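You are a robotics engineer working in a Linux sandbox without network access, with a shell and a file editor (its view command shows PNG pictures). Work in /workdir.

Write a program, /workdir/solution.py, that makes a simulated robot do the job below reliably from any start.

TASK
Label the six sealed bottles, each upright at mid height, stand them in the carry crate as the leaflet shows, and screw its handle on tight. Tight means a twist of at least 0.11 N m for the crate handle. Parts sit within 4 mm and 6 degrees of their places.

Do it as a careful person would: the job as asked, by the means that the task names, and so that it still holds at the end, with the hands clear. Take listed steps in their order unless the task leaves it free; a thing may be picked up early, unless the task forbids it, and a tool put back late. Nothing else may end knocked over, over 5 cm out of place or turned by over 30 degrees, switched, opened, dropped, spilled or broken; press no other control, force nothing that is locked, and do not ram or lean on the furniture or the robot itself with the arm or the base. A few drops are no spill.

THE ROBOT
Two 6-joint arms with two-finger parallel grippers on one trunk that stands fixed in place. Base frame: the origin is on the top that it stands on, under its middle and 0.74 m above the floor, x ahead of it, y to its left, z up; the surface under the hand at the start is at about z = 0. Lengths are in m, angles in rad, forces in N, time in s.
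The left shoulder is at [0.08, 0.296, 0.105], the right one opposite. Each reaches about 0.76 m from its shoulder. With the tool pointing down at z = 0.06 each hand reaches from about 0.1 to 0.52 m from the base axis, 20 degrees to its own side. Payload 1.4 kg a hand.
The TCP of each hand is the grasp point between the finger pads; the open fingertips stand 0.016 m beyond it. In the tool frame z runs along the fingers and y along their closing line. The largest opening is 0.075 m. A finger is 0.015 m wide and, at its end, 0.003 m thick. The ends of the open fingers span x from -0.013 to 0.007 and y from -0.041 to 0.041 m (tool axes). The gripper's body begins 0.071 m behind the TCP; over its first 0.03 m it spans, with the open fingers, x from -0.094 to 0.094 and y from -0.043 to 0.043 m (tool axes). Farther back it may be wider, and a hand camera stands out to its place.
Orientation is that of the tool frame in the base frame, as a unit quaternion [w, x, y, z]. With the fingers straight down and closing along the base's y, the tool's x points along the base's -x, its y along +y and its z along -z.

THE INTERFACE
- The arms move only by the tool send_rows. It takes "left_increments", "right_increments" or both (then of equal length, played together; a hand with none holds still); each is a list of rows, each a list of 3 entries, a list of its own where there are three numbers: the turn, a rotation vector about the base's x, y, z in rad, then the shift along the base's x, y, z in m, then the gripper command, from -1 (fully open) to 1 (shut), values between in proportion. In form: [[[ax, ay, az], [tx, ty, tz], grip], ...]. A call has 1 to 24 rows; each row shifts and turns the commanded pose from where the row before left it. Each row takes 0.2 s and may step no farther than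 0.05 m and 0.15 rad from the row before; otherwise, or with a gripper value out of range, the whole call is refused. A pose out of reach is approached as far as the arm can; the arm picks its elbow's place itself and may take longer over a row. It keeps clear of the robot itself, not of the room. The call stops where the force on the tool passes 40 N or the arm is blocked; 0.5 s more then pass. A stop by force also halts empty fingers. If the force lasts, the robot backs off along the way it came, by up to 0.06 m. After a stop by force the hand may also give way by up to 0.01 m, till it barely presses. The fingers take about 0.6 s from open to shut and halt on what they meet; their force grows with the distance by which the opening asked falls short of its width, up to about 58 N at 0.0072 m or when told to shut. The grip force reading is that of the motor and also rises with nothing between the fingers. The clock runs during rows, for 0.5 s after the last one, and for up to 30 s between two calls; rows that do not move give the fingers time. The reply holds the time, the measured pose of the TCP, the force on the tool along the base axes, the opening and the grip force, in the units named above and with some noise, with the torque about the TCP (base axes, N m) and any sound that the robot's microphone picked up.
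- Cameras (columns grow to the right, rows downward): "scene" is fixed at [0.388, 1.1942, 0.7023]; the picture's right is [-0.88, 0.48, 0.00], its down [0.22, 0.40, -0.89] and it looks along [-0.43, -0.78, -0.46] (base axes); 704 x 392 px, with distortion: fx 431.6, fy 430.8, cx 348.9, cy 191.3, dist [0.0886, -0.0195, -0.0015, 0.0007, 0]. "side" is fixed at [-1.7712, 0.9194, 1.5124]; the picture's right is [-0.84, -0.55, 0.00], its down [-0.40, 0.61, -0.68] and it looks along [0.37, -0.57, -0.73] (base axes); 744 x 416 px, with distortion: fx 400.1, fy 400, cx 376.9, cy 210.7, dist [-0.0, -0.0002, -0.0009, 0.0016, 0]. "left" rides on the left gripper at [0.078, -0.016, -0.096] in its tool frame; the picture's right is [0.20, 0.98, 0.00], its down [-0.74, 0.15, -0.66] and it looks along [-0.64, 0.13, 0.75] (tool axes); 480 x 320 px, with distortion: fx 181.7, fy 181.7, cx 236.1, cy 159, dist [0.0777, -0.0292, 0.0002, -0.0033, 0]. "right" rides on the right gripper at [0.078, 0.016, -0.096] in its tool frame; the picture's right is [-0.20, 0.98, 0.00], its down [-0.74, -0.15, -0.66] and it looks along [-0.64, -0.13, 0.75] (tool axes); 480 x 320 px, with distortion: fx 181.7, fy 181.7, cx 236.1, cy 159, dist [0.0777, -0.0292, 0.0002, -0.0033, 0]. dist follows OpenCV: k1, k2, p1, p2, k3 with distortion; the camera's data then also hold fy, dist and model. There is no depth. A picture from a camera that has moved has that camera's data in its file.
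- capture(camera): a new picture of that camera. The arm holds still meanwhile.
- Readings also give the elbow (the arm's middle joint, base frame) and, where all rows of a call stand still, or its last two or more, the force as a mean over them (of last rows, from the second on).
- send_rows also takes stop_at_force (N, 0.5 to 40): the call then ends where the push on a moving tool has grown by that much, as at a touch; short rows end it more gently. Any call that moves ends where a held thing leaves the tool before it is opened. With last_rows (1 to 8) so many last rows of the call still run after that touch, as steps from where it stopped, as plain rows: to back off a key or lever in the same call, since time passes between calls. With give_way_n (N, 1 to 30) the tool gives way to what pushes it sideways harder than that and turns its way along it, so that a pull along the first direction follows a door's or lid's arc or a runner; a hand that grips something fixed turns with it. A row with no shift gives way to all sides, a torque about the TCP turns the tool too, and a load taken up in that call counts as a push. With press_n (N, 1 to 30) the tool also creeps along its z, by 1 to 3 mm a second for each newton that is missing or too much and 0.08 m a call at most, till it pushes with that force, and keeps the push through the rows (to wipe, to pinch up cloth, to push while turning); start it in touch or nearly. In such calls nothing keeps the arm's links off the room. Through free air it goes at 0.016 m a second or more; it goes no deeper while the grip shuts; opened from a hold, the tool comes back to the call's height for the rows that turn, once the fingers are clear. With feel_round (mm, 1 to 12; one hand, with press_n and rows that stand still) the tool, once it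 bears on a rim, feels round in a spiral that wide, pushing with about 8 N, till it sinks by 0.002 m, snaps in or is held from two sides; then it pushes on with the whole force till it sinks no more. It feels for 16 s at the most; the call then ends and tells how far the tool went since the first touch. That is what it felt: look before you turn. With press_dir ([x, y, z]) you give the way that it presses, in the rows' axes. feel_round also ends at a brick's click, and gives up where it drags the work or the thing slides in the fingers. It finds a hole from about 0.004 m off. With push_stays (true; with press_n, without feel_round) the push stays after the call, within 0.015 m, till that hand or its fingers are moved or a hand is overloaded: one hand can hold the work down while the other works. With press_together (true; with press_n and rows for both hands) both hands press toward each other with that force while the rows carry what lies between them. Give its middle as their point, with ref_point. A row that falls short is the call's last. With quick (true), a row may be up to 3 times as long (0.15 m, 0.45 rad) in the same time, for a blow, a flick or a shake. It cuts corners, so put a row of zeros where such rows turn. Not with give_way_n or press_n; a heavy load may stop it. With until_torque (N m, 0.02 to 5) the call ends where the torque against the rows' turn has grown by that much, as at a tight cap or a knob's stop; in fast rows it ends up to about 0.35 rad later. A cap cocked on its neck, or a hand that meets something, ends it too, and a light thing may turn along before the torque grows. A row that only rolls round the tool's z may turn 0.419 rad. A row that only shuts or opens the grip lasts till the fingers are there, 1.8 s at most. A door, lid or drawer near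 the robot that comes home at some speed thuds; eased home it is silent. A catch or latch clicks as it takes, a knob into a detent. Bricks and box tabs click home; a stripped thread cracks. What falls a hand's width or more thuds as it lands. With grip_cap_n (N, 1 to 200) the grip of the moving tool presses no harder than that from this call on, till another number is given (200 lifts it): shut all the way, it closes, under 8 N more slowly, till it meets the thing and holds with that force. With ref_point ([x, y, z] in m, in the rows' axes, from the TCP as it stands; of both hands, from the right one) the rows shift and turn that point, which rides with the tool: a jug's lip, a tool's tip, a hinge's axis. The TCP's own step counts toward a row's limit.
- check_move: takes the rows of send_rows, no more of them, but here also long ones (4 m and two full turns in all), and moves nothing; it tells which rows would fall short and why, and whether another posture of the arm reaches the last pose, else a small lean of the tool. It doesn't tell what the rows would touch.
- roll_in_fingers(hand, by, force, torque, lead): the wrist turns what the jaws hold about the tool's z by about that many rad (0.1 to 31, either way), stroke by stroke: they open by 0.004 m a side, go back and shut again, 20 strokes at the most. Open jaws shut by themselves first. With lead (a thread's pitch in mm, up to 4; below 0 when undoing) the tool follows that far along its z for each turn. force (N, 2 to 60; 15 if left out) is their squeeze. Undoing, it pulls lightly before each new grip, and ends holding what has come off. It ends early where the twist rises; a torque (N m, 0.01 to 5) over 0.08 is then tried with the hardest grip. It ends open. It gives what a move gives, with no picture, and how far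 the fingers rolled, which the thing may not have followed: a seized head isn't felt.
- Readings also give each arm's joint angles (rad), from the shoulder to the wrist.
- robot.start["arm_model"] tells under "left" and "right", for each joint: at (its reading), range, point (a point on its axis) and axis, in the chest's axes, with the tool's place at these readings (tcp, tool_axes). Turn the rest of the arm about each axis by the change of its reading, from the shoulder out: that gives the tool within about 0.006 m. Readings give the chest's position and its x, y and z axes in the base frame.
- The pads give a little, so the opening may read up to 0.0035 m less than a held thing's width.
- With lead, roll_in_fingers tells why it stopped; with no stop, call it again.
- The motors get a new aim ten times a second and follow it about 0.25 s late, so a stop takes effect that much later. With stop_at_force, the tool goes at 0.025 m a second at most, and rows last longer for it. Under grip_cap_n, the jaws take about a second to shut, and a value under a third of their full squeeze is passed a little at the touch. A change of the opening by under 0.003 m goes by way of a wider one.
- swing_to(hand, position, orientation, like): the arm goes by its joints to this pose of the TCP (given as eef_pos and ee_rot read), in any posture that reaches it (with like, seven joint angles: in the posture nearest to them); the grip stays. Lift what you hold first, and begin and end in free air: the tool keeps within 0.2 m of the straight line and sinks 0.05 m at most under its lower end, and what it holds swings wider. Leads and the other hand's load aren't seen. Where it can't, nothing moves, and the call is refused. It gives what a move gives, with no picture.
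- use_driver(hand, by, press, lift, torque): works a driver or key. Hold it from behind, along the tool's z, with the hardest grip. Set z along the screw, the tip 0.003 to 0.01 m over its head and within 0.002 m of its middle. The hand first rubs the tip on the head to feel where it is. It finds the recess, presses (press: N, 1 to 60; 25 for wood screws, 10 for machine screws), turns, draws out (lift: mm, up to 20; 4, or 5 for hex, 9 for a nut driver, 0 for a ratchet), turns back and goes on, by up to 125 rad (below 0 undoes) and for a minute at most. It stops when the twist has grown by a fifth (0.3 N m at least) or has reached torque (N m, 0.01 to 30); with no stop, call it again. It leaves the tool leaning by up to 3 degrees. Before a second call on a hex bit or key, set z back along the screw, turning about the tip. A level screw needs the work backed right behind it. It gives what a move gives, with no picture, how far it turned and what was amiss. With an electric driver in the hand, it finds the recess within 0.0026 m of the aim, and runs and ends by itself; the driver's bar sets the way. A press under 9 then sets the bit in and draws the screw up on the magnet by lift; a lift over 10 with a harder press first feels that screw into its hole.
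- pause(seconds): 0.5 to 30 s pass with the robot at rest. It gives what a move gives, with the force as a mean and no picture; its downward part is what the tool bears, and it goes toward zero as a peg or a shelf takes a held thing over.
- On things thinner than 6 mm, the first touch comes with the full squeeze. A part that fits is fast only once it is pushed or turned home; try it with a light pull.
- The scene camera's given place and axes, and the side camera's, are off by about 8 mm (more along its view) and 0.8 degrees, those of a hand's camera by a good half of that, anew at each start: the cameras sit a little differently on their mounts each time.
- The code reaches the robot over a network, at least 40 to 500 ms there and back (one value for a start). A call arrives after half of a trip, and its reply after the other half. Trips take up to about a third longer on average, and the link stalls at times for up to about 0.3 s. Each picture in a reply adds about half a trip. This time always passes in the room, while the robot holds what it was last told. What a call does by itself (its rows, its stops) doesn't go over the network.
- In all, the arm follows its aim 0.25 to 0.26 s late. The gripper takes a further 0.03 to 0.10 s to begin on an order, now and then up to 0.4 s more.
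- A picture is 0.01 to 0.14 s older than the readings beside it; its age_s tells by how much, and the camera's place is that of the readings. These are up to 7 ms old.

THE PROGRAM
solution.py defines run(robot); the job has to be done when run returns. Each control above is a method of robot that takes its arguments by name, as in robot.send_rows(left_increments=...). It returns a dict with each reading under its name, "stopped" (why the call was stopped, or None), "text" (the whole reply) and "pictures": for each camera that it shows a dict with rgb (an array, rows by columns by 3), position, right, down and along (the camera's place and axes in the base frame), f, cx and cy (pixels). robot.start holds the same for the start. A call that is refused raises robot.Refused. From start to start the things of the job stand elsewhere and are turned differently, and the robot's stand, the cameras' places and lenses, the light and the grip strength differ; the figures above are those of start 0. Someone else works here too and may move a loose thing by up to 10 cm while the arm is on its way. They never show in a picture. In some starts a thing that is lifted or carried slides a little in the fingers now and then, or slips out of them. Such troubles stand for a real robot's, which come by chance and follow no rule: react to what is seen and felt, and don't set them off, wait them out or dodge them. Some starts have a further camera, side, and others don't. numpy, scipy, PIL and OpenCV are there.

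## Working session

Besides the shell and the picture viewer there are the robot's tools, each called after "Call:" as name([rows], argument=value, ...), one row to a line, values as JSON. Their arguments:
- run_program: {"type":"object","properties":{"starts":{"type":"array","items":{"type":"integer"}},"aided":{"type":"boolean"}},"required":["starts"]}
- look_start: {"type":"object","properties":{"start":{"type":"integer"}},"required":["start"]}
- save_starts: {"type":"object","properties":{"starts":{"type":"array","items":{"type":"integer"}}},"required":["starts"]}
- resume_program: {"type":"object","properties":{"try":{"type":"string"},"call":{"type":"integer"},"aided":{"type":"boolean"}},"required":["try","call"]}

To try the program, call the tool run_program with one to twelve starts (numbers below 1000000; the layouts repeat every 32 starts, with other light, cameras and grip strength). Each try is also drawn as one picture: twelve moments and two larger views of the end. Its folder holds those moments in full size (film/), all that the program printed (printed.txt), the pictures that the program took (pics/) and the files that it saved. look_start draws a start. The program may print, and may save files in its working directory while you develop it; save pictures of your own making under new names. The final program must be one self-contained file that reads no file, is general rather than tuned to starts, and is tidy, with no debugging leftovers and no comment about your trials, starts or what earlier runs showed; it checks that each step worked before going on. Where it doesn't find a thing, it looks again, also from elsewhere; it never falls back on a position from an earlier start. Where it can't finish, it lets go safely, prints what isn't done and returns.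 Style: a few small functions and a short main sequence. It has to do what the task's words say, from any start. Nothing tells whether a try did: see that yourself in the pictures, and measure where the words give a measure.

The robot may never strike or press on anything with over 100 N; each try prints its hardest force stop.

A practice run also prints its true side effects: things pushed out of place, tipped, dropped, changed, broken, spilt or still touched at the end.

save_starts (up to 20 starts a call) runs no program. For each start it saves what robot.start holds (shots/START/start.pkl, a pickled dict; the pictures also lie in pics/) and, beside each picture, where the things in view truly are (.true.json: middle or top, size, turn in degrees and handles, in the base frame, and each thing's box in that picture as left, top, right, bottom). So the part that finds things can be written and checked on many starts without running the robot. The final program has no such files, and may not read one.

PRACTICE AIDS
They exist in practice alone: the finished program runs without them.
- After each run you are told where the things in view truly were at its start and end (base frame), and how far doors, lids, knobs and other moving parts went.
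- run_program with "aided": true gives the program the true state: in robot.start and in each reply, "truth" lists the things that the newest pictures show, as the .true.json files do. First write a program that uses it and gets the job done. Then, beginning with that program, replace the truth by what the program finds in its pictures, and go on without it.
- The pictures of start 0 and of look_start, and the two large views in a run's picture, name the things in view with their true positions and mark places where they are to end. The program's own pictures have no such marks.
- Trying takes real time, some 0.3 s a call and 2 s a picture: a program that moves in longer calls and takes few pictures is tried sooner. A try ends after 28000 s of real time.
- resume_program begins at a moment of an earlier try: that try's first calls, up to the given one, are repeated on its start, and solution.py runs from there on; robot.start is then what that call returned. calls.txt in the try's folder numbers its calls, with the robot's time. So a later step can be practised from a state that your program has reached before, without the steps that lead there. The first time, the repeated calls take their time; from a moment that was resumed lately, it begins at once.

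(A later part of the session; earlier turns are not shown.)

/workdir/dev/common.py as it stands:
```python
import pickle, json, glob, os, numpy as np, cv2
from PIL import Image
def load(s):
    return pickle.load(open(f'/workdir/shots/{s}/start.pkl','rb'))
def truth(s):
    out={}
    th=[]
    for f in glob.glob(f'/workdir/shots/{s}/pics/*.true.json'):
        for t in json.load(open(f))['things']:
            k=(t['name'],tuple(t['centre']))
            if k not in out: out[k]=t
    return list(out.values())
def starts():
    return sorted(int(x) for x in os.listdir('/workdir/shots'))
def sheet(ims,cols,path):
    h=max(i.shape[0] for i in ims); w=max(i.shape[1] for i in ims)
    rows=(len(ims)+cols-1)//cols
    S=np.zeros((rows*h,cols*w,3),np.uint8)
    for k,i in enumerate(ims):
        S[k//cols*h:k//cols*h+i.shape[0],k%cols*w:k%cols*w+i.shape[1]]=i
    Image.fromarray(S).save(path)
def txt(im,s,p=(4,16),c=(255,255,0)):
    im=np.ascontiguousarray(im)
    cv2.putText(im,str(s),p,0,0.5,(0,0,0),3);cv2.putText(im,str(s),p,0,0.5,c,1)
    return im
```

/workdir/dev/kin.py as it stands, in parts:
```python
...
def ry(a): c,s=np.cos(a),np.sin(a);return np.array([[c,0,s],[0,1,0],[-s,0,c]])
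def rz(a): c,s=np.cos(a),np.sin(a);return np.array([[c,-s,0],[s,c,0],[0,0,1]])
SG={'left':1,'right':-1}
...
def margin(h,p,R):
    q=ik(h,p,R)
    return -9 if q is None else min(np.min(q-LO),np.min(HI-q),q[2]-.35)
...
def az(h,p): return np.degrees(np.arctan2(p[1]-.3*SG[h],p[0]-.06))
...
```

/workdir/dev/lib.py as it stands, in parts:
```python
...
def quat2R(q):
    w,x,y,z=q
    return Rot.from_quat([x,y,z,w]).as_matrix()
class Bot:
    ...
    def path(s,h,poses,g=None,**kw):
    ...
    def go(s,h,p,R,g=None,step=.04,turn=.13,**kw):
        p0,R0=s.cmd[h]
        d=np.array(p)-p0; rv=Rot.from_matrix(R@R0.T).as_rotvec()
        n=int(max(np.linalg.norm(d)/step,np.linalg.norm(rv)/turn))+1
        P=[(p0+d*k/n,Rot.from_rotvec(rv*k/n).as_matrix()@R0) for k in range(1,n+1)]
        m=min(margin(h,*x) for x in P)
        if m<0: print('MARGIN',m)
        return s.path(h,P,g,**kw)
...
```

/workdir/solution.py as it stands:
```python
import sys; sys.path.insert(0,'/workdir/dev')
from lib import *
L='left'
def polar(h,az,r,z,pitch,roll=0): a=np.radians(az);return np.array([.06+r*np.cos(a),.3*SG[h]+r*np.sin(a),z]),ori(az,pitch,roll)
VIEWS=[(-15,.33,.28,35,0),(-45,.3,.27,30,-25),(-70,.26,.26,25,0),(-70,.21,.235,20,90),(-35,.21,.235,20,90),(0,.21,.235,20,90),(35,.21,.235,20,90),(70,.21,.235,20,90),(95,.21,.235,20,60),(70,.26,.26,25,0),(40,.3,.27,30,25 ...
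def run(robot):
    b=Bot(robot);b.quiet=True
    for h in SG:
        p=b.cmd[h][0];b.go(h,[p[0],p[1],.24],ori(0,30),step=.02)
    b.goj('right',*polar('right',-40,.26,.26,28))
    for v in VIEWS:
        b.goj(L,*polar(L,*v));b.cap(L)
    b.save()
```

Call:
run_program(starts=[32,33,34,35,36,37,38,39,40,41,42,43], aided=true)

```text
start 32: the program ran to its end; ended at 32 s after 29 calls; force stops 0; side effects: none; picture: runs/028_start32/film.png
truly, at the start (base frame, m): carry crate middle [0.377, 0.058, 0.031], turned -92.0 degrees; sealed bottle middle [0.188, 0.19, 0.079], turned -57.0 degrees; sticky label middle [0.18, -0.088, 0.042], turned -173.0 degrees; sealed bottle middle [0.275, 0.202, 0.079], turned 50.0 degrees; sticky label middle [0.186, -0.143, 0.042], turned -173.0 degrees; sealed bottle middle [0.456, 0.264, 0.079], turned 102.0 degrees; sticky label middle [0.193, -0.198, 0.042], turned -173.0 degrees; sealed bottle middle [0.009, 0.148, 0.079], turned 95.0 degrees; sticky label middle [0.245, -0.081, 0.042], turned -173.0 degrees; sealed bottle middle [0.284, 0.363, 0.079], turned 7.0 degrees; sticky label middle [0.252, -0.135, 0.042], turned -173.0 degrees; sealed bottle middle [0.46, 0.366, 0.079], turned 98.0 degrees; sticky label middle [0.258, -0.19, 0.042], turned -173.0 degrees; crate handle middle [0.394, -0.15, 0.088], turned -59.0 degrees; funnel lid middle [0.386, -0.363, 0.013], turned -90.0 degrees; funnel lid middle [0.298, -0.363, 0.013], turned -90.0 degrees
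truly, at the end (base frame, m): carry crate middle [0.377, 0.058, 0.031], turned -92.0 degrees; sealed bottle middle [0.188, 0.19, 0.079], turned -57.0 degrees; sticky label middle [0.18, -0.088, 0.042], turned -173.0 degrees; sealed bottle middle [0.275, 0.202, 0.079], turned 50.0 degrees; sticky label middle [0.186, -0.143, 0.042], turned -173.0 degrees; sealed bottle middle [0.456, 0.264, 0.079], turned 102.0 degrees; sticky label middle [0.193, -0.198, 0.042], turned -173.0 degrees; sealed bottle middle [0.009, 0.148, 0.079], turned 95.0 degrees; sticky label middle [0.245, -0.081, 0.042], turned -173.0 degrees; sealed bottle middle [0.284, 0.363, 0.079], turned 7.0 degrees; sticky label middle [0.252, -0.135, 0.042], turned -173.0 degrees; sealed bottle middle [0.46, 0.366, 0.079], turned 98.0 degrees; sticky label middle [0.258, -0.19, 0.042], turned -173.0 degrees; crate handle middle [0.394, -0.15, 0.088], turned -59.0 degrees; filling funnel middle [0.298, -0.453, 0.041], turned -90.0 degrees; filling funnel middle [0.21, -0.453, 0.041], turned -90.0 degrees

start 33: the simulator could not run this start; take another

start 34: the program ran to its end; ended at 30 s after 29 calls; force stops 0; side effects: none; picture: runs/028_start34/film.png
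truly, at the start (base frame, m): carry crate middle [0.424, 0.429, 0.031], turned -88.0 degrees; sealed bottle middle [0.231, 0.654, 0.079], turned -73.0 degrees; sticky label middle [0.25, 0.194, 0.042], turned -167.0 degrees; sealed bottle middle [0.28, 0.528, 0.079], turned 116.0 degrees; sticky label middle [0.261, 0.14, 0.042], turned -167.0 degrees; sealed bottle middle [0.38, 0.591, 0.079], turned 113.0 degrees; sticky label middle [0.273, 0.086, 0.042], turned -167.0 degrees; sealed bottle middle [0.214, 0.74, 0.079], turned -69.0 degrees; sticky label middle [0.314, 0.208, 0.042], turned -167.0 degrees; sealed bottle middle [0.33, 0.683, 0.079], turned 175.0 degrees; sticky label middle [0.326, 0.154, 0.042], turned -167.0 degrees; sealed bottle middle [0.454, 0.705, 0.079], turned -146.0 degrees; crate handle middle [0.436, 0.175, 0.088], turned -123.0 degrees; drip tray middle [0.428, -0.315, 0.011], turned -90.0 degrees; stand base middle [0.318, -0.315, 0.111], turned -90.0 degrees; funnel rail middle [0.509, -0.315, 0.018], turned -90.0 degrees
truly, at the end (base frame, m): carry crate middle [0.424, 0.429, 0.031], turned -88.0 degrees; sealed bottle middle [0.231, 0.654, 0.079], turned -73.0 degrees; sticky label middle [0.25, 0.194, 0.042], turned -167.0 degrees; sealed bottle middle [0.28, 0.528, 0.079], turned 116.0 degrees; sticky label middle [0.261, 0.14, 0.042], turned -167.0 degrees; sealed bottle middle [0.38, 0.591, 0.079], turned 113.0 degrees; sticky label middle [0.273, 0.086, 0.042], turned -167.0 degrees; sealed bottle middle [0.214, 0.74, 0.079], turned -69.0 degrees; sticky label middle [0.314, 0.208, 0.042], turned -167.0 degrees; sealed bottle middle [0.33, 0.683, 0.079], turned 175.0 degrees; sticky label middle [0.326, 0.154,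 0.042], turned -167.0 degrees; sealed bottle middle [0.454, 0.705, 0.079], turned -146.0 degrees; sticky label middle [0.338, 0.101, 0.042], turned -167.0 degrees; crate handle middle [0.436, 0.175, 0.088], turned -123.0 degrees; label rack middle [0.294, 0.147, 0.023], turned -77.0 degrees; bottle cradle middle [0.253, 0.395, 0.018], turned -90.0 degrees

start 35: the program ran to its end; ended at 32 s after 29 calls; force stops 0; side effects: none; picture: runs/028_start35/film.png
truly, at the start (base frame, m): carry crate middle [0.41, 0.389, 0.031], turned -153.0 degrees; sealed bottle middle [0.141, 0.457, 0.079], turned 127.0 degrees; sticky label middle [0.191, 0.222, 0.042], turned -162.0 degrees; sealed bottle middle [0.337, 0.554, 0.079], turned -148.0 degrees; sticky label middle [0.207, 0.169, 0.042], turned -162.0 degrees; sealed bottle middle [0.482, 0.573, 0.079], turned -148.0 degrees; sticky label middle [0.224, 0.117, 0.042], turned -162.0 degrees; sealed bottle middle [0.249, 0.634, 0.079], turned -115.0 degrees; sticky label middle [0.254, 0.242, 0.042], turned -162.0 degrees; sealed bottle middle [0.371, 0.675, 0.079], turned 117.0 degrees; sticky label middle [0.27, 0.189, 0.042], turned -162.0 degrees; sealed bottle middle [0.545, 0.675, 0.079], turned -14.0 degrees; sticky label middle [0.287, 0.137, 0.042], turned -162.0 degrees; crate handle middle [0.453, 0.175, 0.088], turned -115.0 degrees; drip tray middle [0.428, -0.315, 0.011], turned -90.0 degrees; stand base middle [0.318, -0.315, 0.111], turned -90.0 degrees
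truly, at the end (base frame, m): carry crate middle [0.41, 0.389, 0.031], turned -153.0 degrees; sealed bottle middle [0.141, 0.457, 0.079], turned 127.0 degrees; sticky label middle [0.191, 0.222, 0.042], turned -162.0 degrees; sealed bottle middle [0.337, 0.554, 0.079], turned -148.0 degrees; sticky label middle [0.207, 0.169, 0.042], turned -162.0 degrees; sealed bottle middle [0.482, 0.573, 0.079], turned -148.0 degrees; sticky label middle [0.224, 0.117, 0.042], turned -162.0 degrees; sealed bottle middle [0.249, 0.634, 0.079], turned -115.0 degrees; sticky label middle [0.254, 0.242, 0.042], turned -162.0 degrees; sealed bottle middle [0.371, 0.675, 0.079], turned 117.0 degrees; sticky label middle [0.27, 0.189, 0.042], turned -162.0 degrees; sealed bottle middle [0.545, 0.675, 0.079], turned -14.0 degrees; sticky label middle [0.287, 0.137, 0.042], turned -162.0 degrees; crate handle middle [0.453, 0.175, 0.088], turned -115.0 degrees; label rack middle [0.239, 0.179, 0.023], turned -72.0 degrees; stand base middle [0.318, -0.315, 0.111], turned -90.0 degrees

start 36: the program ran to its end; ended at 31 s after 29 calls; force stops 0; side effects: none; picture: runs/028_start36/film.png
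truly, at the start (base frame, m): carry crate middle [0.398, 0.387, 0.031], turned -113.0 degrees; sealed bottle middle [0.255, 0.53, 0.079], turned -98.0 degrees; sticky label middle [0.225, 0.174, 0.042], turned -158.0 degrees; sealed bottle middle [0.378, 0.564, 0.079], turned -40.0 degrees; sticky label middle [0.245, 0.123, 0.042], turned -158.0 degrees; sealed bottle middle [0.514, 0.609, 0.079], turned -9.0 degrees; sticky label middle [0.266, 0.072, 0.042], turned -158.0 degrees; sealed bottle middle [0.14, 0.531, 0.079], turned -146.0 degrees; sticky label middle [0.286, 0.199, 0.042], turned -158.0 degrees; sealed bottle middle [0.273, 0.706, 0.079], turned 0.0 degrees; sticky label middle [0.306, 0.148, 0.042], turned -158.0 degrees; sealed bottle middle [0.458, 0.694, 0.079], turned 93.0 degrees; sticky label middle [0.327, 0.097, 0.042], turned -158.0 degrees; crate handle middle [0.451, 0.201, 0.088], turned -80.0 degrees; drip tray middle [0.428, -0.315, 0.011], turned -90.0 degrees; stand base middle [0.318, -0.315, 0.111], turned -90.0 degrees
truly, at the end (base frame, m): carry crate middle [0.398, 0.387, 0.031], turned -113.0 degrees; sealed bottle middle [0.255, 0.53, 0.079], turned -98.0 degrees; sticky label middle [0.225, 0.174, 0.042], turned -158.0 degrees; sealed bottle middle [0.378, 0.564, 0.079], turned -40.0 degrees; sticky label middle [0.245, 0.123, 0.042], turned -158.0 degrees; sealed bottle middle [0.514, 0.609, 0.079], turned -9.0 degrees; sticky label middle [0.266, 0.072, 0.042], turned -158.0 degrees; sealed bottle middle [0.14, 0.531, 0.079], turned -146.0 degrees; sticky label middle [0.286, 0.199, 0.042], turned -158.0 degrees; sealed bottle middle [0.273, 0.706, 0.079], turned 0.0 degrees; sticky label middle [0.306, 0.148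, 0.042], turned -158.0 degrees; sealed bottle middle [0.458, 0.694, 0.079], turned 93.0 degrees; sticky label middle [0.327, 0.097, 0.042], turned -158.0 degrees; crate handle middle [0.451, 0.201, 0.088], turned -80.0 degrees; label rack middle [0.276, 0.136, 0.023], turned -68.0 degrees; bottle cradle middle [0.253, 0.395, 0.018], turned -90.0 degrees

start 37: the program ran to its end; ended at 31 s after 29 calls; force stops 0; side effects: none; picture: runs/028_start37/film.png
truly, at the start (base frame, m): carry crate middle [0.392, 0.184, 0.031], turned -97.0 degrees; sealed bottle middle [0.171, 0.399, 0.079], turned -31.0 degrees; sticky label middle [0.239, 0.034, 0.042], turned 175.0 degrees; sealed bottle middle [0.315, 0.332, 0.079], turned 63.0 degrees; sticky label middle [0.234, -0.021, 0.042], turned 175.0 degrees; sealed bottle middle [0.438, 0.339, 0.079], turned -102.0 degrees; sticky label middle [0.228, -0.075, 0.042], turned 175.0 degrees; sealed bottle middle [0.297, 0.565, 0.079], turned -133.0 degrees; sticky label middle [0.305, 0.028, 0.042], turned 175.0 degrees; sealed bottle middle [0.276, 0.415, 0.079], turned 144.0 degrees; sticky label middle [0.299, -0.027, 0.042], turned 175.0 degrees; sealed bottle middle [0.434, 0.436, 0.079], turned 147.0 degrees; sticky label middle [0.294, -0.082, 0.042], turned 175.0 degrees; crate handle middle [0.426, -0.033, 0.088], turned -64.0 degrees; filling funnel middle [0.436, -0.303, 0.041], turned -90.0 degrees; filling funnel middle [0.348, -0.303, 0.041], turned -90.0 degrees
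truly, at the end (base frame, m): carry crate middle [0.392, 0.184, 0.031], turned -97.0 degrees; sealed bottle middle [0.171, 0.399, 0.079], turned -31.0 degrees; sticky label middle [0.239, 0.034, 0.042], turned 175.0 degrees; sealed bottle middle [0.315, 0.332, 0.079], turned 63.0 degrees; sticky label middle [0.234, -0.021, 0.042], turned 175.0 degrees; sealed bottle middle [0.438, 0.339, 0.079], turned -102.0 degrees; sticky label middle [0.228, -0.075, 0.042], turned 175.0 degrees; sealed bottle middle [0.297, 0.565, 0.079], turned -133.0 degrees; sticky label middle [0.305, 0.028, 0.042], turned 175.0 degrees; sealed bottle middle [0.276, 0.415, 0.079], turned 144.0 degrees; sticky label middle [0.299, -0.027, 0.042], turned 175.0 degrees; sealed bottle middle [0.434, 0.436, 0.079], turned 147.0 degrees; sticky label middle [0.294, -0.082, 0.042], turned 175.0 degrees; crate handle middle [0.426, -0.033, 0.088], turned -64.0 degrees; bottle cradle middle [0.253, 0.195, 0.018], turned -90.0 degrees; stand base middle [0.318, -0.515, 0.111], turned -90.0 degrees

start 38: the program ran to its end; ended at 31 s after 29 calls; force stops 0; side effects: none; picture: runs/028_start38/film.png
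truly, at the start (base frame, m): carry crate middle [0.397, 0.155, 0.031], turned 111.0 degrees; sealed bottle middle [0.203, 0.345, 0.079], turned 56.0 degrees; sticky label middle [0.288, -0.006, 0.042], turned 171.0 degrees; sealed bottle middle [0.327, 0.356, 0.079], turned -3.0 degrees; sticky label middle [0.28, -0.06, 0.042], turned 171.0 degrees; sealed bottle middle [0.413, 0.369, 0.079], turned -88.0 degrees; sticky label middle [0.272, -0.115, 0.042], turned 171.0 degrees; sealed bottle middle [0.156, 0.539, 0.079], turned 141.0 degrees; sticky label middle [0.354, -0.016, 0.042], turned 171.0 degrees; sealed bottle middle [0.42, 0.446, 0.079], turned 122.0 degrees; sticky label middle [0.345, -0.07, 0.042], turned 171.0 degrees; sealed bottle middle [0.532, 0.51, 0.079], turned 40.0 degrees; sticky label middle [0.337, -0.125, 0.042], turned 171.0 degrees; crate handle middle [0.441, 0.007, 0.088], turned -90.0 degrees; filling funnel middle [0.436, -0.303, 0.041], turned -90.0 degrees; filling funnel middle [0.348, -0.303, 0.041], turned -90.0 degrees
truly, at the end (base frame, m): carry crate middle [0.397, 0.155, 0.031], turned 111.0 degrees; sealed bottle middle [0.203, 0.345, 0.079], turned 56.0 degrees; sticky label middle [0.288, -0.006, 0.042], turned 171.0 degrees; sealed bottle middle [0.327, 0.356, 0.079], turned -3.0 degrees; sticky label middle [0.28, -0.06, 0.042], turned 171.0 degrees; sealed bottle middle [0.413, 0.369, 0.079], turned -88.0 degrees; sticky label middle [0.272, -0.115, 0.042], turned 171.0 degrees; sealed bottle middle [0.156, 0.539, 0.079], turned 141.0 degrees; sticky label middle [0.354, -0.016, 0.042], turned 171.0 degrees; sealed bottle middle [0.42, 0.446, 0.079], turned 122.0 degrees; sticky label middle [0.345,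 -0.07, 0.042], turned 171.0 degrees; sealed bottle middle [0.532, 0.51, 0.079], turned 40.0 degrees; sticky label middle [0.337, -0.125, 0.042], turned 171.0 degrees; crate handle middle [0.441, 0.007, 0.088], turned -90.0 degrees; bottle cradle middle [0.253, 0.195, 0.018], turned -90.0 degrees; stand base middle [0.318, -0.515, 0.111], turned -90.0 degrees
MARGIN -0.049119480861571585
  t1.6 [0.1906 0.5334 0.2156] e [  0.5   2.4 -24.4] [-0.1  6.5  0.4] F [1.0, -0.3, -0.9] M [0.01, -0.02, 0.03] gap 0.0749 0.0  ['left hand out of reach, approached as far as the arm can: row 5 (row 5: joint 4 at its end (1 is at the shoulder); short by 0.02 m and 0.105 rad)']

start 39: the program ran to its end; ended at 35 s after 29 calls; force stops 0; side effects: none; picture: runs/028_start39/film.png
truly, at the start (base frame, m): carry crate middle [0.422, 0.313, 0.031], turned -169.0 degrees; sealed bottle middle [0.142, 0.404, 0.079], turned 88.0 degrees; sticky label middle [0.295, 0.163, 0.042], turned 144.0 degrees; sealed bottle middle [0.35, 0.453, 0.079], turned -42.0 degrees; sealed bottle middle [0.441, 0.45, 0.079], turned -105.0 degrees; sealed bottle middle [0.087, 0.488, 0.079], turned -4.0 degrees; sticky label middle [0.349, 0.124, 0.042], turned 144.0 degrees; sealed bottle middle [0.265, 0.528, 0.079], turned 118.0 degrees; sealed bottle middle [0.505, 0.61, 0.079], turned -171.0 degrees; crate handle middle [0.479, 0.175, 0.088], turned -66.0 degrees; filling funnel middle [0.436, -0.203, 0.041], turned -90.0 degrees; filling funnel middle [0.348, -0.203, 0.041], turned -90.0 degrees; funnel rack middle [0.348, -0.203, 0.017], turned 0.0 degrees; drip tray middle [0.428, -0.415, 0.011], turned -90.0 degrees; stand base middle [0.318, -0.415, 0.111],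 turned -90.0 degrees; filling funnel middle [0.26, -0.203, 0.041], turned -90.0 degrees
truly, at the end (base frame, m): carry crate middle [0.422, 0.313, 0.031], turned -169.0 degrees; sealed bottle middle [0.142, 0.404, 0.079], turned 88.0 degrees; sticky label middle [0.295, 0.163, 0.042], turned 144.0 degrees; sealed bottle middle [0.35, 0.453, 0.079], turned -42.0 degrees; sticky label middle [0.263, 0.118, 0.042], turned 144.0 degrees; sealed bottle middle [0.441, 0.45, 0.079], turned -105.0 degrees; sticky label middle [0.231, 0.074, 0.042], turned 144.0 degrees; sealed bottle middle [0.087, 0.488, 0.079], turned -4.0 degrees; sticky label middle [0.349, 0.124, 0.042], turned 144.0 degrees; sealed bottle middle [0.265, 0.528, 0.079], turned 118.0 degrees; sticky label middle [0.316, 0.079, 0.042], turned 144.0 degrees; sealed bottle middle [0.505, 0.61, 0.079], turned -171.0 degrees; sticky label middle [0.284, 0.035, 0.042], turned 144.0 degrees; crate handle middle [0.479, 0.175, 0.088], turned -66.0 degrees; bottle cradle middle [0.253, 0.295, 0.018], turned -90.0 degrees; stand base middle [0.318, -0.415, 0.111], turned -90.0 degrees

start 40: the program ran to its end; ended at 32 s after 29 calls; force stops 0; side effects: six bottle on the floor; picture: runs/028_start40/film.png
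truly, at the start (base frame, m): carry crate middle [0.41, 0.215, 0.031], turned -84.0 degrees; sealed bottle middle [0.182, 0.406, 0.079], turned -147.0 degrees; sticky label middle [0.291, 0.046, 0.042], turned 158.0 degrees; sealed bottle middle [0.269, 0.375, 0.079], turned -101.0 degrees; sticky label middle [0.271, -0.005, 0.042], turned 158.0 degrees; sealed bottle middle [0.437, 0.408, 0.079], turned -89.0 degrees; sticky label middle [0.251, -0.056, 0.042], turned 158.0 degrees; sealed bottle middle [0.048, 0.538, 0.025], turned 1.0 degrees; sticky label middle [0.353, 0.022, 0.042], turned 158.0 degrees; sealed bottle middle [0.339, 0.449, 0.079], turned -97.0 degrees; sticky label middle [0.332, -0.029, 0.042], turned 158.0 degrees; sealed bottle middle [0.503, 0.543, 0.079], turned 31.0 degrees; sticky label middle [0.312, -0.08, 0.042], turned 158.0 degrees; crate handle middle [0.447, 0.014, 0.088], turned -98.0 degrees; filling funnel middle [0.348, -0.253, 0.041], turned -90.0 degrees; filling funnel middle [0.436, -0.253, 0.041], turned -90.0 degrees
truly, at the end (base frame, m): carry crate middle [0.41, 0.215, 0.031], turned -84.0 degrees; sealed bottle middle [0.243, 0.566, 0.025], turned -144.0 degrees; sticky label middle [0.291, 0.046, 0.042], turned 158.0 degrees; sealed bottle middle [0.269, 0.375, 0.079], turned -101.0 degrees; sticky label middle [0.271, -0.005, 0.042], turned 158.0 degrees; sealed bottle middle [0.437, 0.408, 0.079], turned -89.0 degrees; sticky label middle [0.251, -0.056, 0.042], turned 158.0 degrees; sealed bottle middle [-0.692, 0.43, -0.715], turned 171.0 degrees; sticky label middle [0.353, 0.022, 0.042], turned 158.0 degrees; sealed bottle middle [0.339, 0.449, 0.079], turned -97.0 degrees; sticky label middle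 [0.332, -0.029, 0.042], turned 158.0 degrees; sealed bottle middle [0.503, 0.543, 0.079], turned 31.0 degrees; sticky label middle [0.312, -0.08, 0.042], turned 158.0 degrees; crate handle middle [0.447, 0.014, 0.088], turned -98.0 degrees; bottle cradle middle [0.253, 0.245, 0.018], turned -90.0 degrees; stand base middle [0.318, -0.465, 0.111], turned -90.0 degrees
MARGIN -0.171148797442068
  t1.4 [0.1858 0.6231 0.1857] e [  1.4  -0.5 -54.3] [-0.4 12.1  0.7] F [0.9, 0.1, -2.1] M [0.03, 0.02, 0.02] gap 0.0749 0.1  ['left hand out of reach, approached as far as the arm can: row 4 (row 4: joint 4 at its end (1 is at the shoulder); short by 0.007 m and 0.035 rad)']
  t24.7 [0.0419 0.5098 0.1865] e [  0.2   0.6 -48.5] [-5.8  9.5  3. ] F [-1.5, -2.9, -3.6] M [0.08, -0.01, -0.05] gap 0.0749 0.1  ['heard: thud, thud']

start 41: the program ran to its end; ended at 38 s after 29 calls; force stops 0; side effects: none; picture: runs/028_start41/film.png
truly, at the start (base frame, m): carry crate middle [0.425, 0.171, 0.031], turned -86.0 degrees; sealed bottle middle [0.173, 0.32, 0.079], turned -65.0 degrees; sticky label middle [0.294, 0.026, 0.042], turned 172.0 degrees; sealed bottle middle [0.309, 0.338, 0.079], turned 174.0 degrees; sticky label middle [0.287, -0.029, 0.042], turned 172.0 degrees; sealed bottle middle [0.434, 0.342, 0.079], turned -106.0 degrees; sticky label middle [0.279, -0.083, 0.042], turned 172.0 degrees; sealed bottle middle [0.255, 0.528, 0.079], turned -175.0 degrees; sticky label middle [0.36, 0.016, 0.042], turned 172.0 degrees; sealed bottle middle [0.358, 0.51, 0.079], turned 177.0 degrees; sticky label middle [0.352, -0.038, 0.042], turned 172.0 degrees; sealed bottle middle [0.494, 0.505, 0.079], turned -62.0 degrees; sticky label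 middle [0.344, -0.093, 0.042], turned 172.0 degrees; crate handle middle [0.459, 0.0, 0.088], turned -103.0 degrees; filling funnel middle [0.436, -0.303, 0.041], turned -90.0 degrees; filling funnel middle [0.348, -0.303, 0.041], turned -90.0 degrees
truly, at the end (base frame, m): carry crate middle [0.425, 0.171, 0.031], turned -86.0 degrees; sealed bottle middle [0.173, 0.32, 0.079], turned -65.0 degrees; sticky label middle [0.294, 0.026, 0.042], turned 172.0 degrees; sealed bottle middle [0.309, 0.338, 0.079], turned 174.0 degrees; sticky label middle [0.287, -0.029, 0.042], turned 172.0 degrees; sealed bottle middle [0.434, 0.342, 0.079], turned -106.0 degrees; sticky label middle [0.279, -0.083, 0.042], turned 172.0 degrees; sealed bottle middle [0.255, 0.528, 0.079], turned -175.0 degrees; sticky label middle [0.36, 0.016, 0.042], turned 172.0 degrees; sealed bottle middle [0.358, 0.51, 0.079], turned 177.0 degrees; sticky label middle [0.352, -0.038, 0.042], turned 172.0 degrees; sealed bottle middle [0.494, 0.505, 0.079], turned -62.0 degrees; sticky label middle [0.344, -0.093, 0.042], turned 172.0 degrees; crate handle middle [0.459, 0.0, 0.088], turned -103.0 degrees; bottle cradle middle [0.253, 0.195, 0.018], turned -90.0 degrees; stand base middle [0.318, -0.515, 0.111], turned -90.0 degrees
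MARGIN -0.1199898970016604
  t1.9 [0.2093 0.6176 0.1978] e [  0.3   1.7 -42.2] [-0.1  8.7  0.3] F [1.0, 0.5, -1.3] M [-0.01, 0.01, 0.02] gap 0.0749 0.1  ['left hand out of reach, approached as far as the arm can: row 6 (row 6: joint 4 at its end (1 is at the shoulder); short by 0.018 m and 0.07 rad)']

start 42: the program ran to its end; ended at 32 s after 29 calls; force stops 0; side effects: none; picture: runs/028_start42/film.png
truly, at the start (base frame, m): carry crate middle [0.417, 0.342, 0.031], turned -18.0 degrees; sealed bottle middle [0.256, 0.543, 0.079], turned -91.0 degrees; sealed bottle middle [0.334, 0.525, 0.079], turned -37.0 degrees; sticky label middle [0.263, 0.14, 0.042], turned 170.0 degrees; sealed bottle middle [0.465, 0.535, 0.079], turned -110.0 degrees; sticky label middle [0.253, 0.086, 0.042], turned 170.0 degrees; sealed bottle middle [0.105, 0.516, 0.079], turned 25.0 degrees; sticky label middle [0.338, 0.182, 0.042], turned 170.0 degrees; sealed bottle middle [0.277, 0.651, 0.079], turned -79.0 degrees; sticky label middle [0.328, 0.128, 0.042], turned 170.0 degrees; sealed bottle middle [0.491, 0.704, 0.079], turned 77.0 degrees; sticky label middle [0.318, 0.074, 0.042], turned 170.0 degrees; crate handle middle [0.471, 0.167, 0.088], turned -106.0 degrees; drip tray middle [0.428, -0.315, 0.011], turned -90.0 degrees; stand base middle [0.318, -0.315, 0.111], turned -90.0 degrees; funnel rail middle [0.509, -0.315, 0.018], turned -90.0 degrees
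truly, at the end (base frame, m): carry crate middle [0.417, 0.342, 0.031], turned -18.0 degrees; sealed bottle middle [0.256, 0.543, 0.079], turned -91.0 degrees; sticky label middle [0.273, 0.194, 0.042], turned 170.0 degrees; sealed bottle middle [0.334, 0.525, 0.079], turned -37.0 degrees; sticky label middle [0.263, 0.14, 0.042], turned 170.0 degrees; sealed bottle middle [0.465, 0.535, 0.079], turned -110.0 degrees; sticky label middle [0.253, 0.086, 0.042], turned 170.0 degrees; sealed bottle middle [0.105, 0.516, 0.079], turned 25.0 degrees; sticky label middle [0.338, 0.182, 0.042], turned 170.0 degrees; sealed bottle middle [0.277, 0.651, 0.079], turned -79.0 degrees; sticky label middle [0.328, 0.128, 0.042], turned 170.0 degrees; sealed bottle middle [0.491, 0.704, 0.079], turned 77.0 degrees; sticky label middle [0.318, 0.074, 0.042], turned 170.0 degrees; crate handle middle [0.471, 0.167, 0.088], turned -106.0 degrees; label rack middle [0.295, 0.134, 0.023], turned -100.0 degrees; stand base middle [0.318, -0.315, 0.111], turned -90.0 degrees

start 43: the program ran to its end; ended at 35 s after 29 calls; force stops 0; side effects: none; picture: runs/028_start43/film.png
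truly, at the start (base frame, m): carry crate middle [0.361, 0.284, 0.031], turned -70.0 degrees; sealed bottle middle [0.136, 0.438, 0.079], turned 14.0 degrees; sticky label middle [0.166, 0.105, 0.042], turned -174.0 degrees; sealed bottle middle [0.278, 0.452, 0.079], turned -78.0 degrees; sticky label middle [0.171, 0.05, 0.042], turned -174.0 degrees; sealed bottle middle [0.389, 0.529, 0.079], turned 68.0 degrees; sticky label middle [0.176, -0.005, 0.042], turned -174.0 degrees; sealed bottle middle [0.149, 0.58, 0.079], turned 74.0 degrees; sticky label middle [0.231, 0.111, 0.042], turned -174.0 degrees; sealed bottle middle [0.302, 0.572, 0.079], turned 109.0 degrees; sticky label middle [0.237, 0.056, 0.042], turned -174.0 degrees; sealed bottle middle [0.441, 0.62, 0.079], turned -11.0 degrees; sticky label middle [0.242, 0.002, 0.042], turned -174.0 degrees; crate handle middle [0.345, 0.058, 0.088], turned -82.0 degrees; filling funnel middle [0.386, -0.203, 0.041], turned -90.0 degrees; filling funnel middle [0.298, -0.203, 0.041], turned -90.0 degrees
truly, at the end (base frame, m): carry crate middle [0.361, 0.284, 0.031], turned -70.0 degrees; sealed bottle middle [0.136, 0.438, 0.079], turned 14.0 degrees; sticky label middle [0.166, 0.105, 0.042], turned -174.0 degrees; sealed bottle middle [0.278, 0.452, 0.079], turned -78.0 degrees; sticky label middle [0.171, 0.05, 0.042], turned -174.0 degrees; sealed bottle middle [0.389, 0.529, 0.079], turned 68.0 degrees; sticky label middle [0.176, -0.005, 0.042], turned -174.0 degrees; sealed bottle middle [0.149, 0.58, 0.079], turned 74.0 degrees; sticky label middle [0.231, 0.111, 0.042], turned -174.0 degrees; sealed bottle middle [0.302, 0.572, 0.079], turned 109.0 degrees; sticky label middle [0.237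, 0.056, 0.042], turned -174.0 degrees; sealed bottle middle [0.441, 0.62, 0.079], turned -11.0 degrees; sticky label middle [0.242, 0.002, 0.042], turned -174.0 degrees; crate handle middle [0.345, 0.058, 0.088], turned -82.0 degrees; stand base middle [0.268, -0.415, 0.111], turned -90.0 degrees; bottle cradle middle [0.203, 0.295, 0.018], turned -90.0 degrees
```

```bash
cd /workdir
cd dev; python3 - <<'EOF'
from lib import *
from common import *
for s in starts():
    st=load(s);o=[]
    for h in SG:
        p=np.array(st[h+'_eef_pos']);R=quat2R(st[h+'_ee_rot']);a=np.radians(az(h,p));T=rz(a)
        m=[margin(h,p+[0,0,(.24-p[2])*t],T@ry(-np.radians(32)*t)@T.T@R) for t in np.linspace(0,1,11)]
        o.append((p.round(2).tolist(),round(np.degrees(a)),round(min(m),2)))
    print(s,o)
EOF
```

```text
0 [([0.39, 0.22, 0.13], -14, np.float64(0.11)), ([0.4, -0.3, 0.12], 1, np.float64(0.11))]
1 [([0.16, 0.54, 0.13], 67, np.float64(0.21)), ([0.4, -0.3, 0.12], 1, np.float64(0.11))]
2 [([0.4, 0.29, 0.13], -1, np.float64(0.11)), ([0.4, -0.3, 0.13], 1, np.float64(0.07))]
3 [([0.4, 0.3, 0.12], -1, np.float64(0.15)), ([0.4, -0.29, 0.12], 1, np.float64(0.11))]
4 [([0.4, 0.3, 0.12], -1, np.float64(0.15)), ([0.4, -0.29, 0.12], 1, np.float64(0.11))]
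5 [([0.39, 0.22, 0.13], -14, np.float64(0.07)), ([0.4, -0.29, 0.12], 1, np.float64(0.11))]
6 [([0.19, 0.53, 0.15], 61, np.float64(0.14)), ([0.4, -0.3, 0.12], 1, np.float64(0.11))]
7 [([0.39, 0.3, 0.12], -1, np.float64(0.13)), ([0.39, -0.3, 0.12], 1, np.float64(0.09))]
8 [([0.16, 0.54, 0.13], 68, np.float64(0.22)), ([0.39, -0.3, 0.13], 0, np.float64(0.08))]
9 [([0.21, 0.62, 0.1], 65, np.float64(0.21)), ([0.4, -0.29, 0.12], 1, np.float64(0.11))]
10 [([0.4, 0.29, 0.12], -1, np.float64(0.16)), ([0.4, -0.29, 0.12], 1, np.float64(0.11))]
11 [([0.4, 0.29, 0.12], -1, np.float64(0.11)), ([0.4, -0.3, 0.13], 1, np.float64(0.1))]
12 [([0.16, 0.54, 0.13], 67, np.float64(0.22)), ([0.4, -0.3, 0.13], 1, np.float64(0.11))]
13 [([0.2, 0.62, 0.12], 67, np.float64(0.19)), ([0.4, -0.3, 0.12], 1, np.float64(0.12))]
14 [([0.4, 0.29, 0.13], -1, np.float64(0.11)), ([0.4, -0.3, 0.13], 1, np.float64(0.08))]
15 [([0.09, 0.64, 0.11], 86, np.float64(0.22)), ([0.4, -0.3, 0.12], 1, np.float64(0.11))]
17 [([0.4, 0.29, 0.12], -1, np.float64(0.15)), ([0.4, -0.29, 0.12], 1, np.float64(0.11))]
18 [([0.09, 0.65, 0.12], 86, np.float64(0.22)), ([0.4, -0.29, 0.12], 1, np.float64(0.1))]
19 [([0.39, 0.22, 0.13], -14, np.float64(0.11)), ([0.4, -0.3, 0.12], 1, np.float64(0.13))]
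20 [([0.4, 0.29, 0.12], -1, np.float64(0.15)), ([0.4, -0.29, 0.12], 1, np.float64(0.11))]
21 [([0.19, 0.63, 0.12], 69, np.float64(0.19)), ([0.4, -0.3, 0.12], 0, np.float64(0.11))]
22 [([0.19, 0.63, 0.11], 69, np.float64(0.23)), ([0.4, -0.29, 0.13], 1, np.float64(0.12))]
23 [([0.38, 0.41, 0.12], 18, np.float64(0.16)), ([0.4, -0.3, 0.12], 1, np.float64(0.1))]
24 [([0.39, 0.29, 0.13], -1, np.float64(0.09)), ([0.4, -0.29, 0.13], 1, np.float64(0.08))]
25 [([0.4, 0.29, 0.12], -1, np.float64(0.15)), ([0.4, -0.29, 0.12], 1, np.float64(0.11))]
26 [([0.4, 0.29, 0.12], -1, np.float64(0.15)), ([0.4, -0.3, 0.12], 1, np.float64(0.12))]
27 [([0.31, 0.3, 0.13], -1, np.float64(0.2)), ([0.39, -0.29, 0.13], 1, np.float64(0.08))]
28 [([0.19, 0.63, 0.12], 68, np.float64(0.21)), ([0.39, -0.22, 0.12], 14, np.float64(0.12))]
29 [([0.19, 0.63, 0.11], 68, np.float64(0.21)), ([0.4, -0.29, 0.12], 1, np.float64(0.12))]
30 [([0.19, 0.63, 0.12], 69, np.float64(0.19)), ([0.39, -0.3, 0.12], 1, np.float64(0.09))]
31 [([0.4, 0.3, 0.13], -1, np.float64(0.11)), ([0.4, -0.29, 0.13], 1, np.float64(0.09))]
48 [([0.4, 0.29, 0.13], -1, np.float64(0.1)), ([0.4, -0.29, 0.12], 1, np.float64(0.11))]
```

```bash
cd /workdir; python3 - <<'EOF'
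s=open('solution.py').read()
s=s.replace("p=b.cmd[h][0];b.go(h,[p[0],p[1],.24],ori(0,30),step=.02)","p,R=b.cmd[h];T=rz(np.radians(az(h,p)));b.path(h,[(p+[0,0,(.24-p[2])*t],T@ry(-np.radians(32)*t)@T.T@R) for t in np.linspace(0,1,7)[1:]])")
open('solution.py','w').write(s)
EOF
```

```text
(no output)
```

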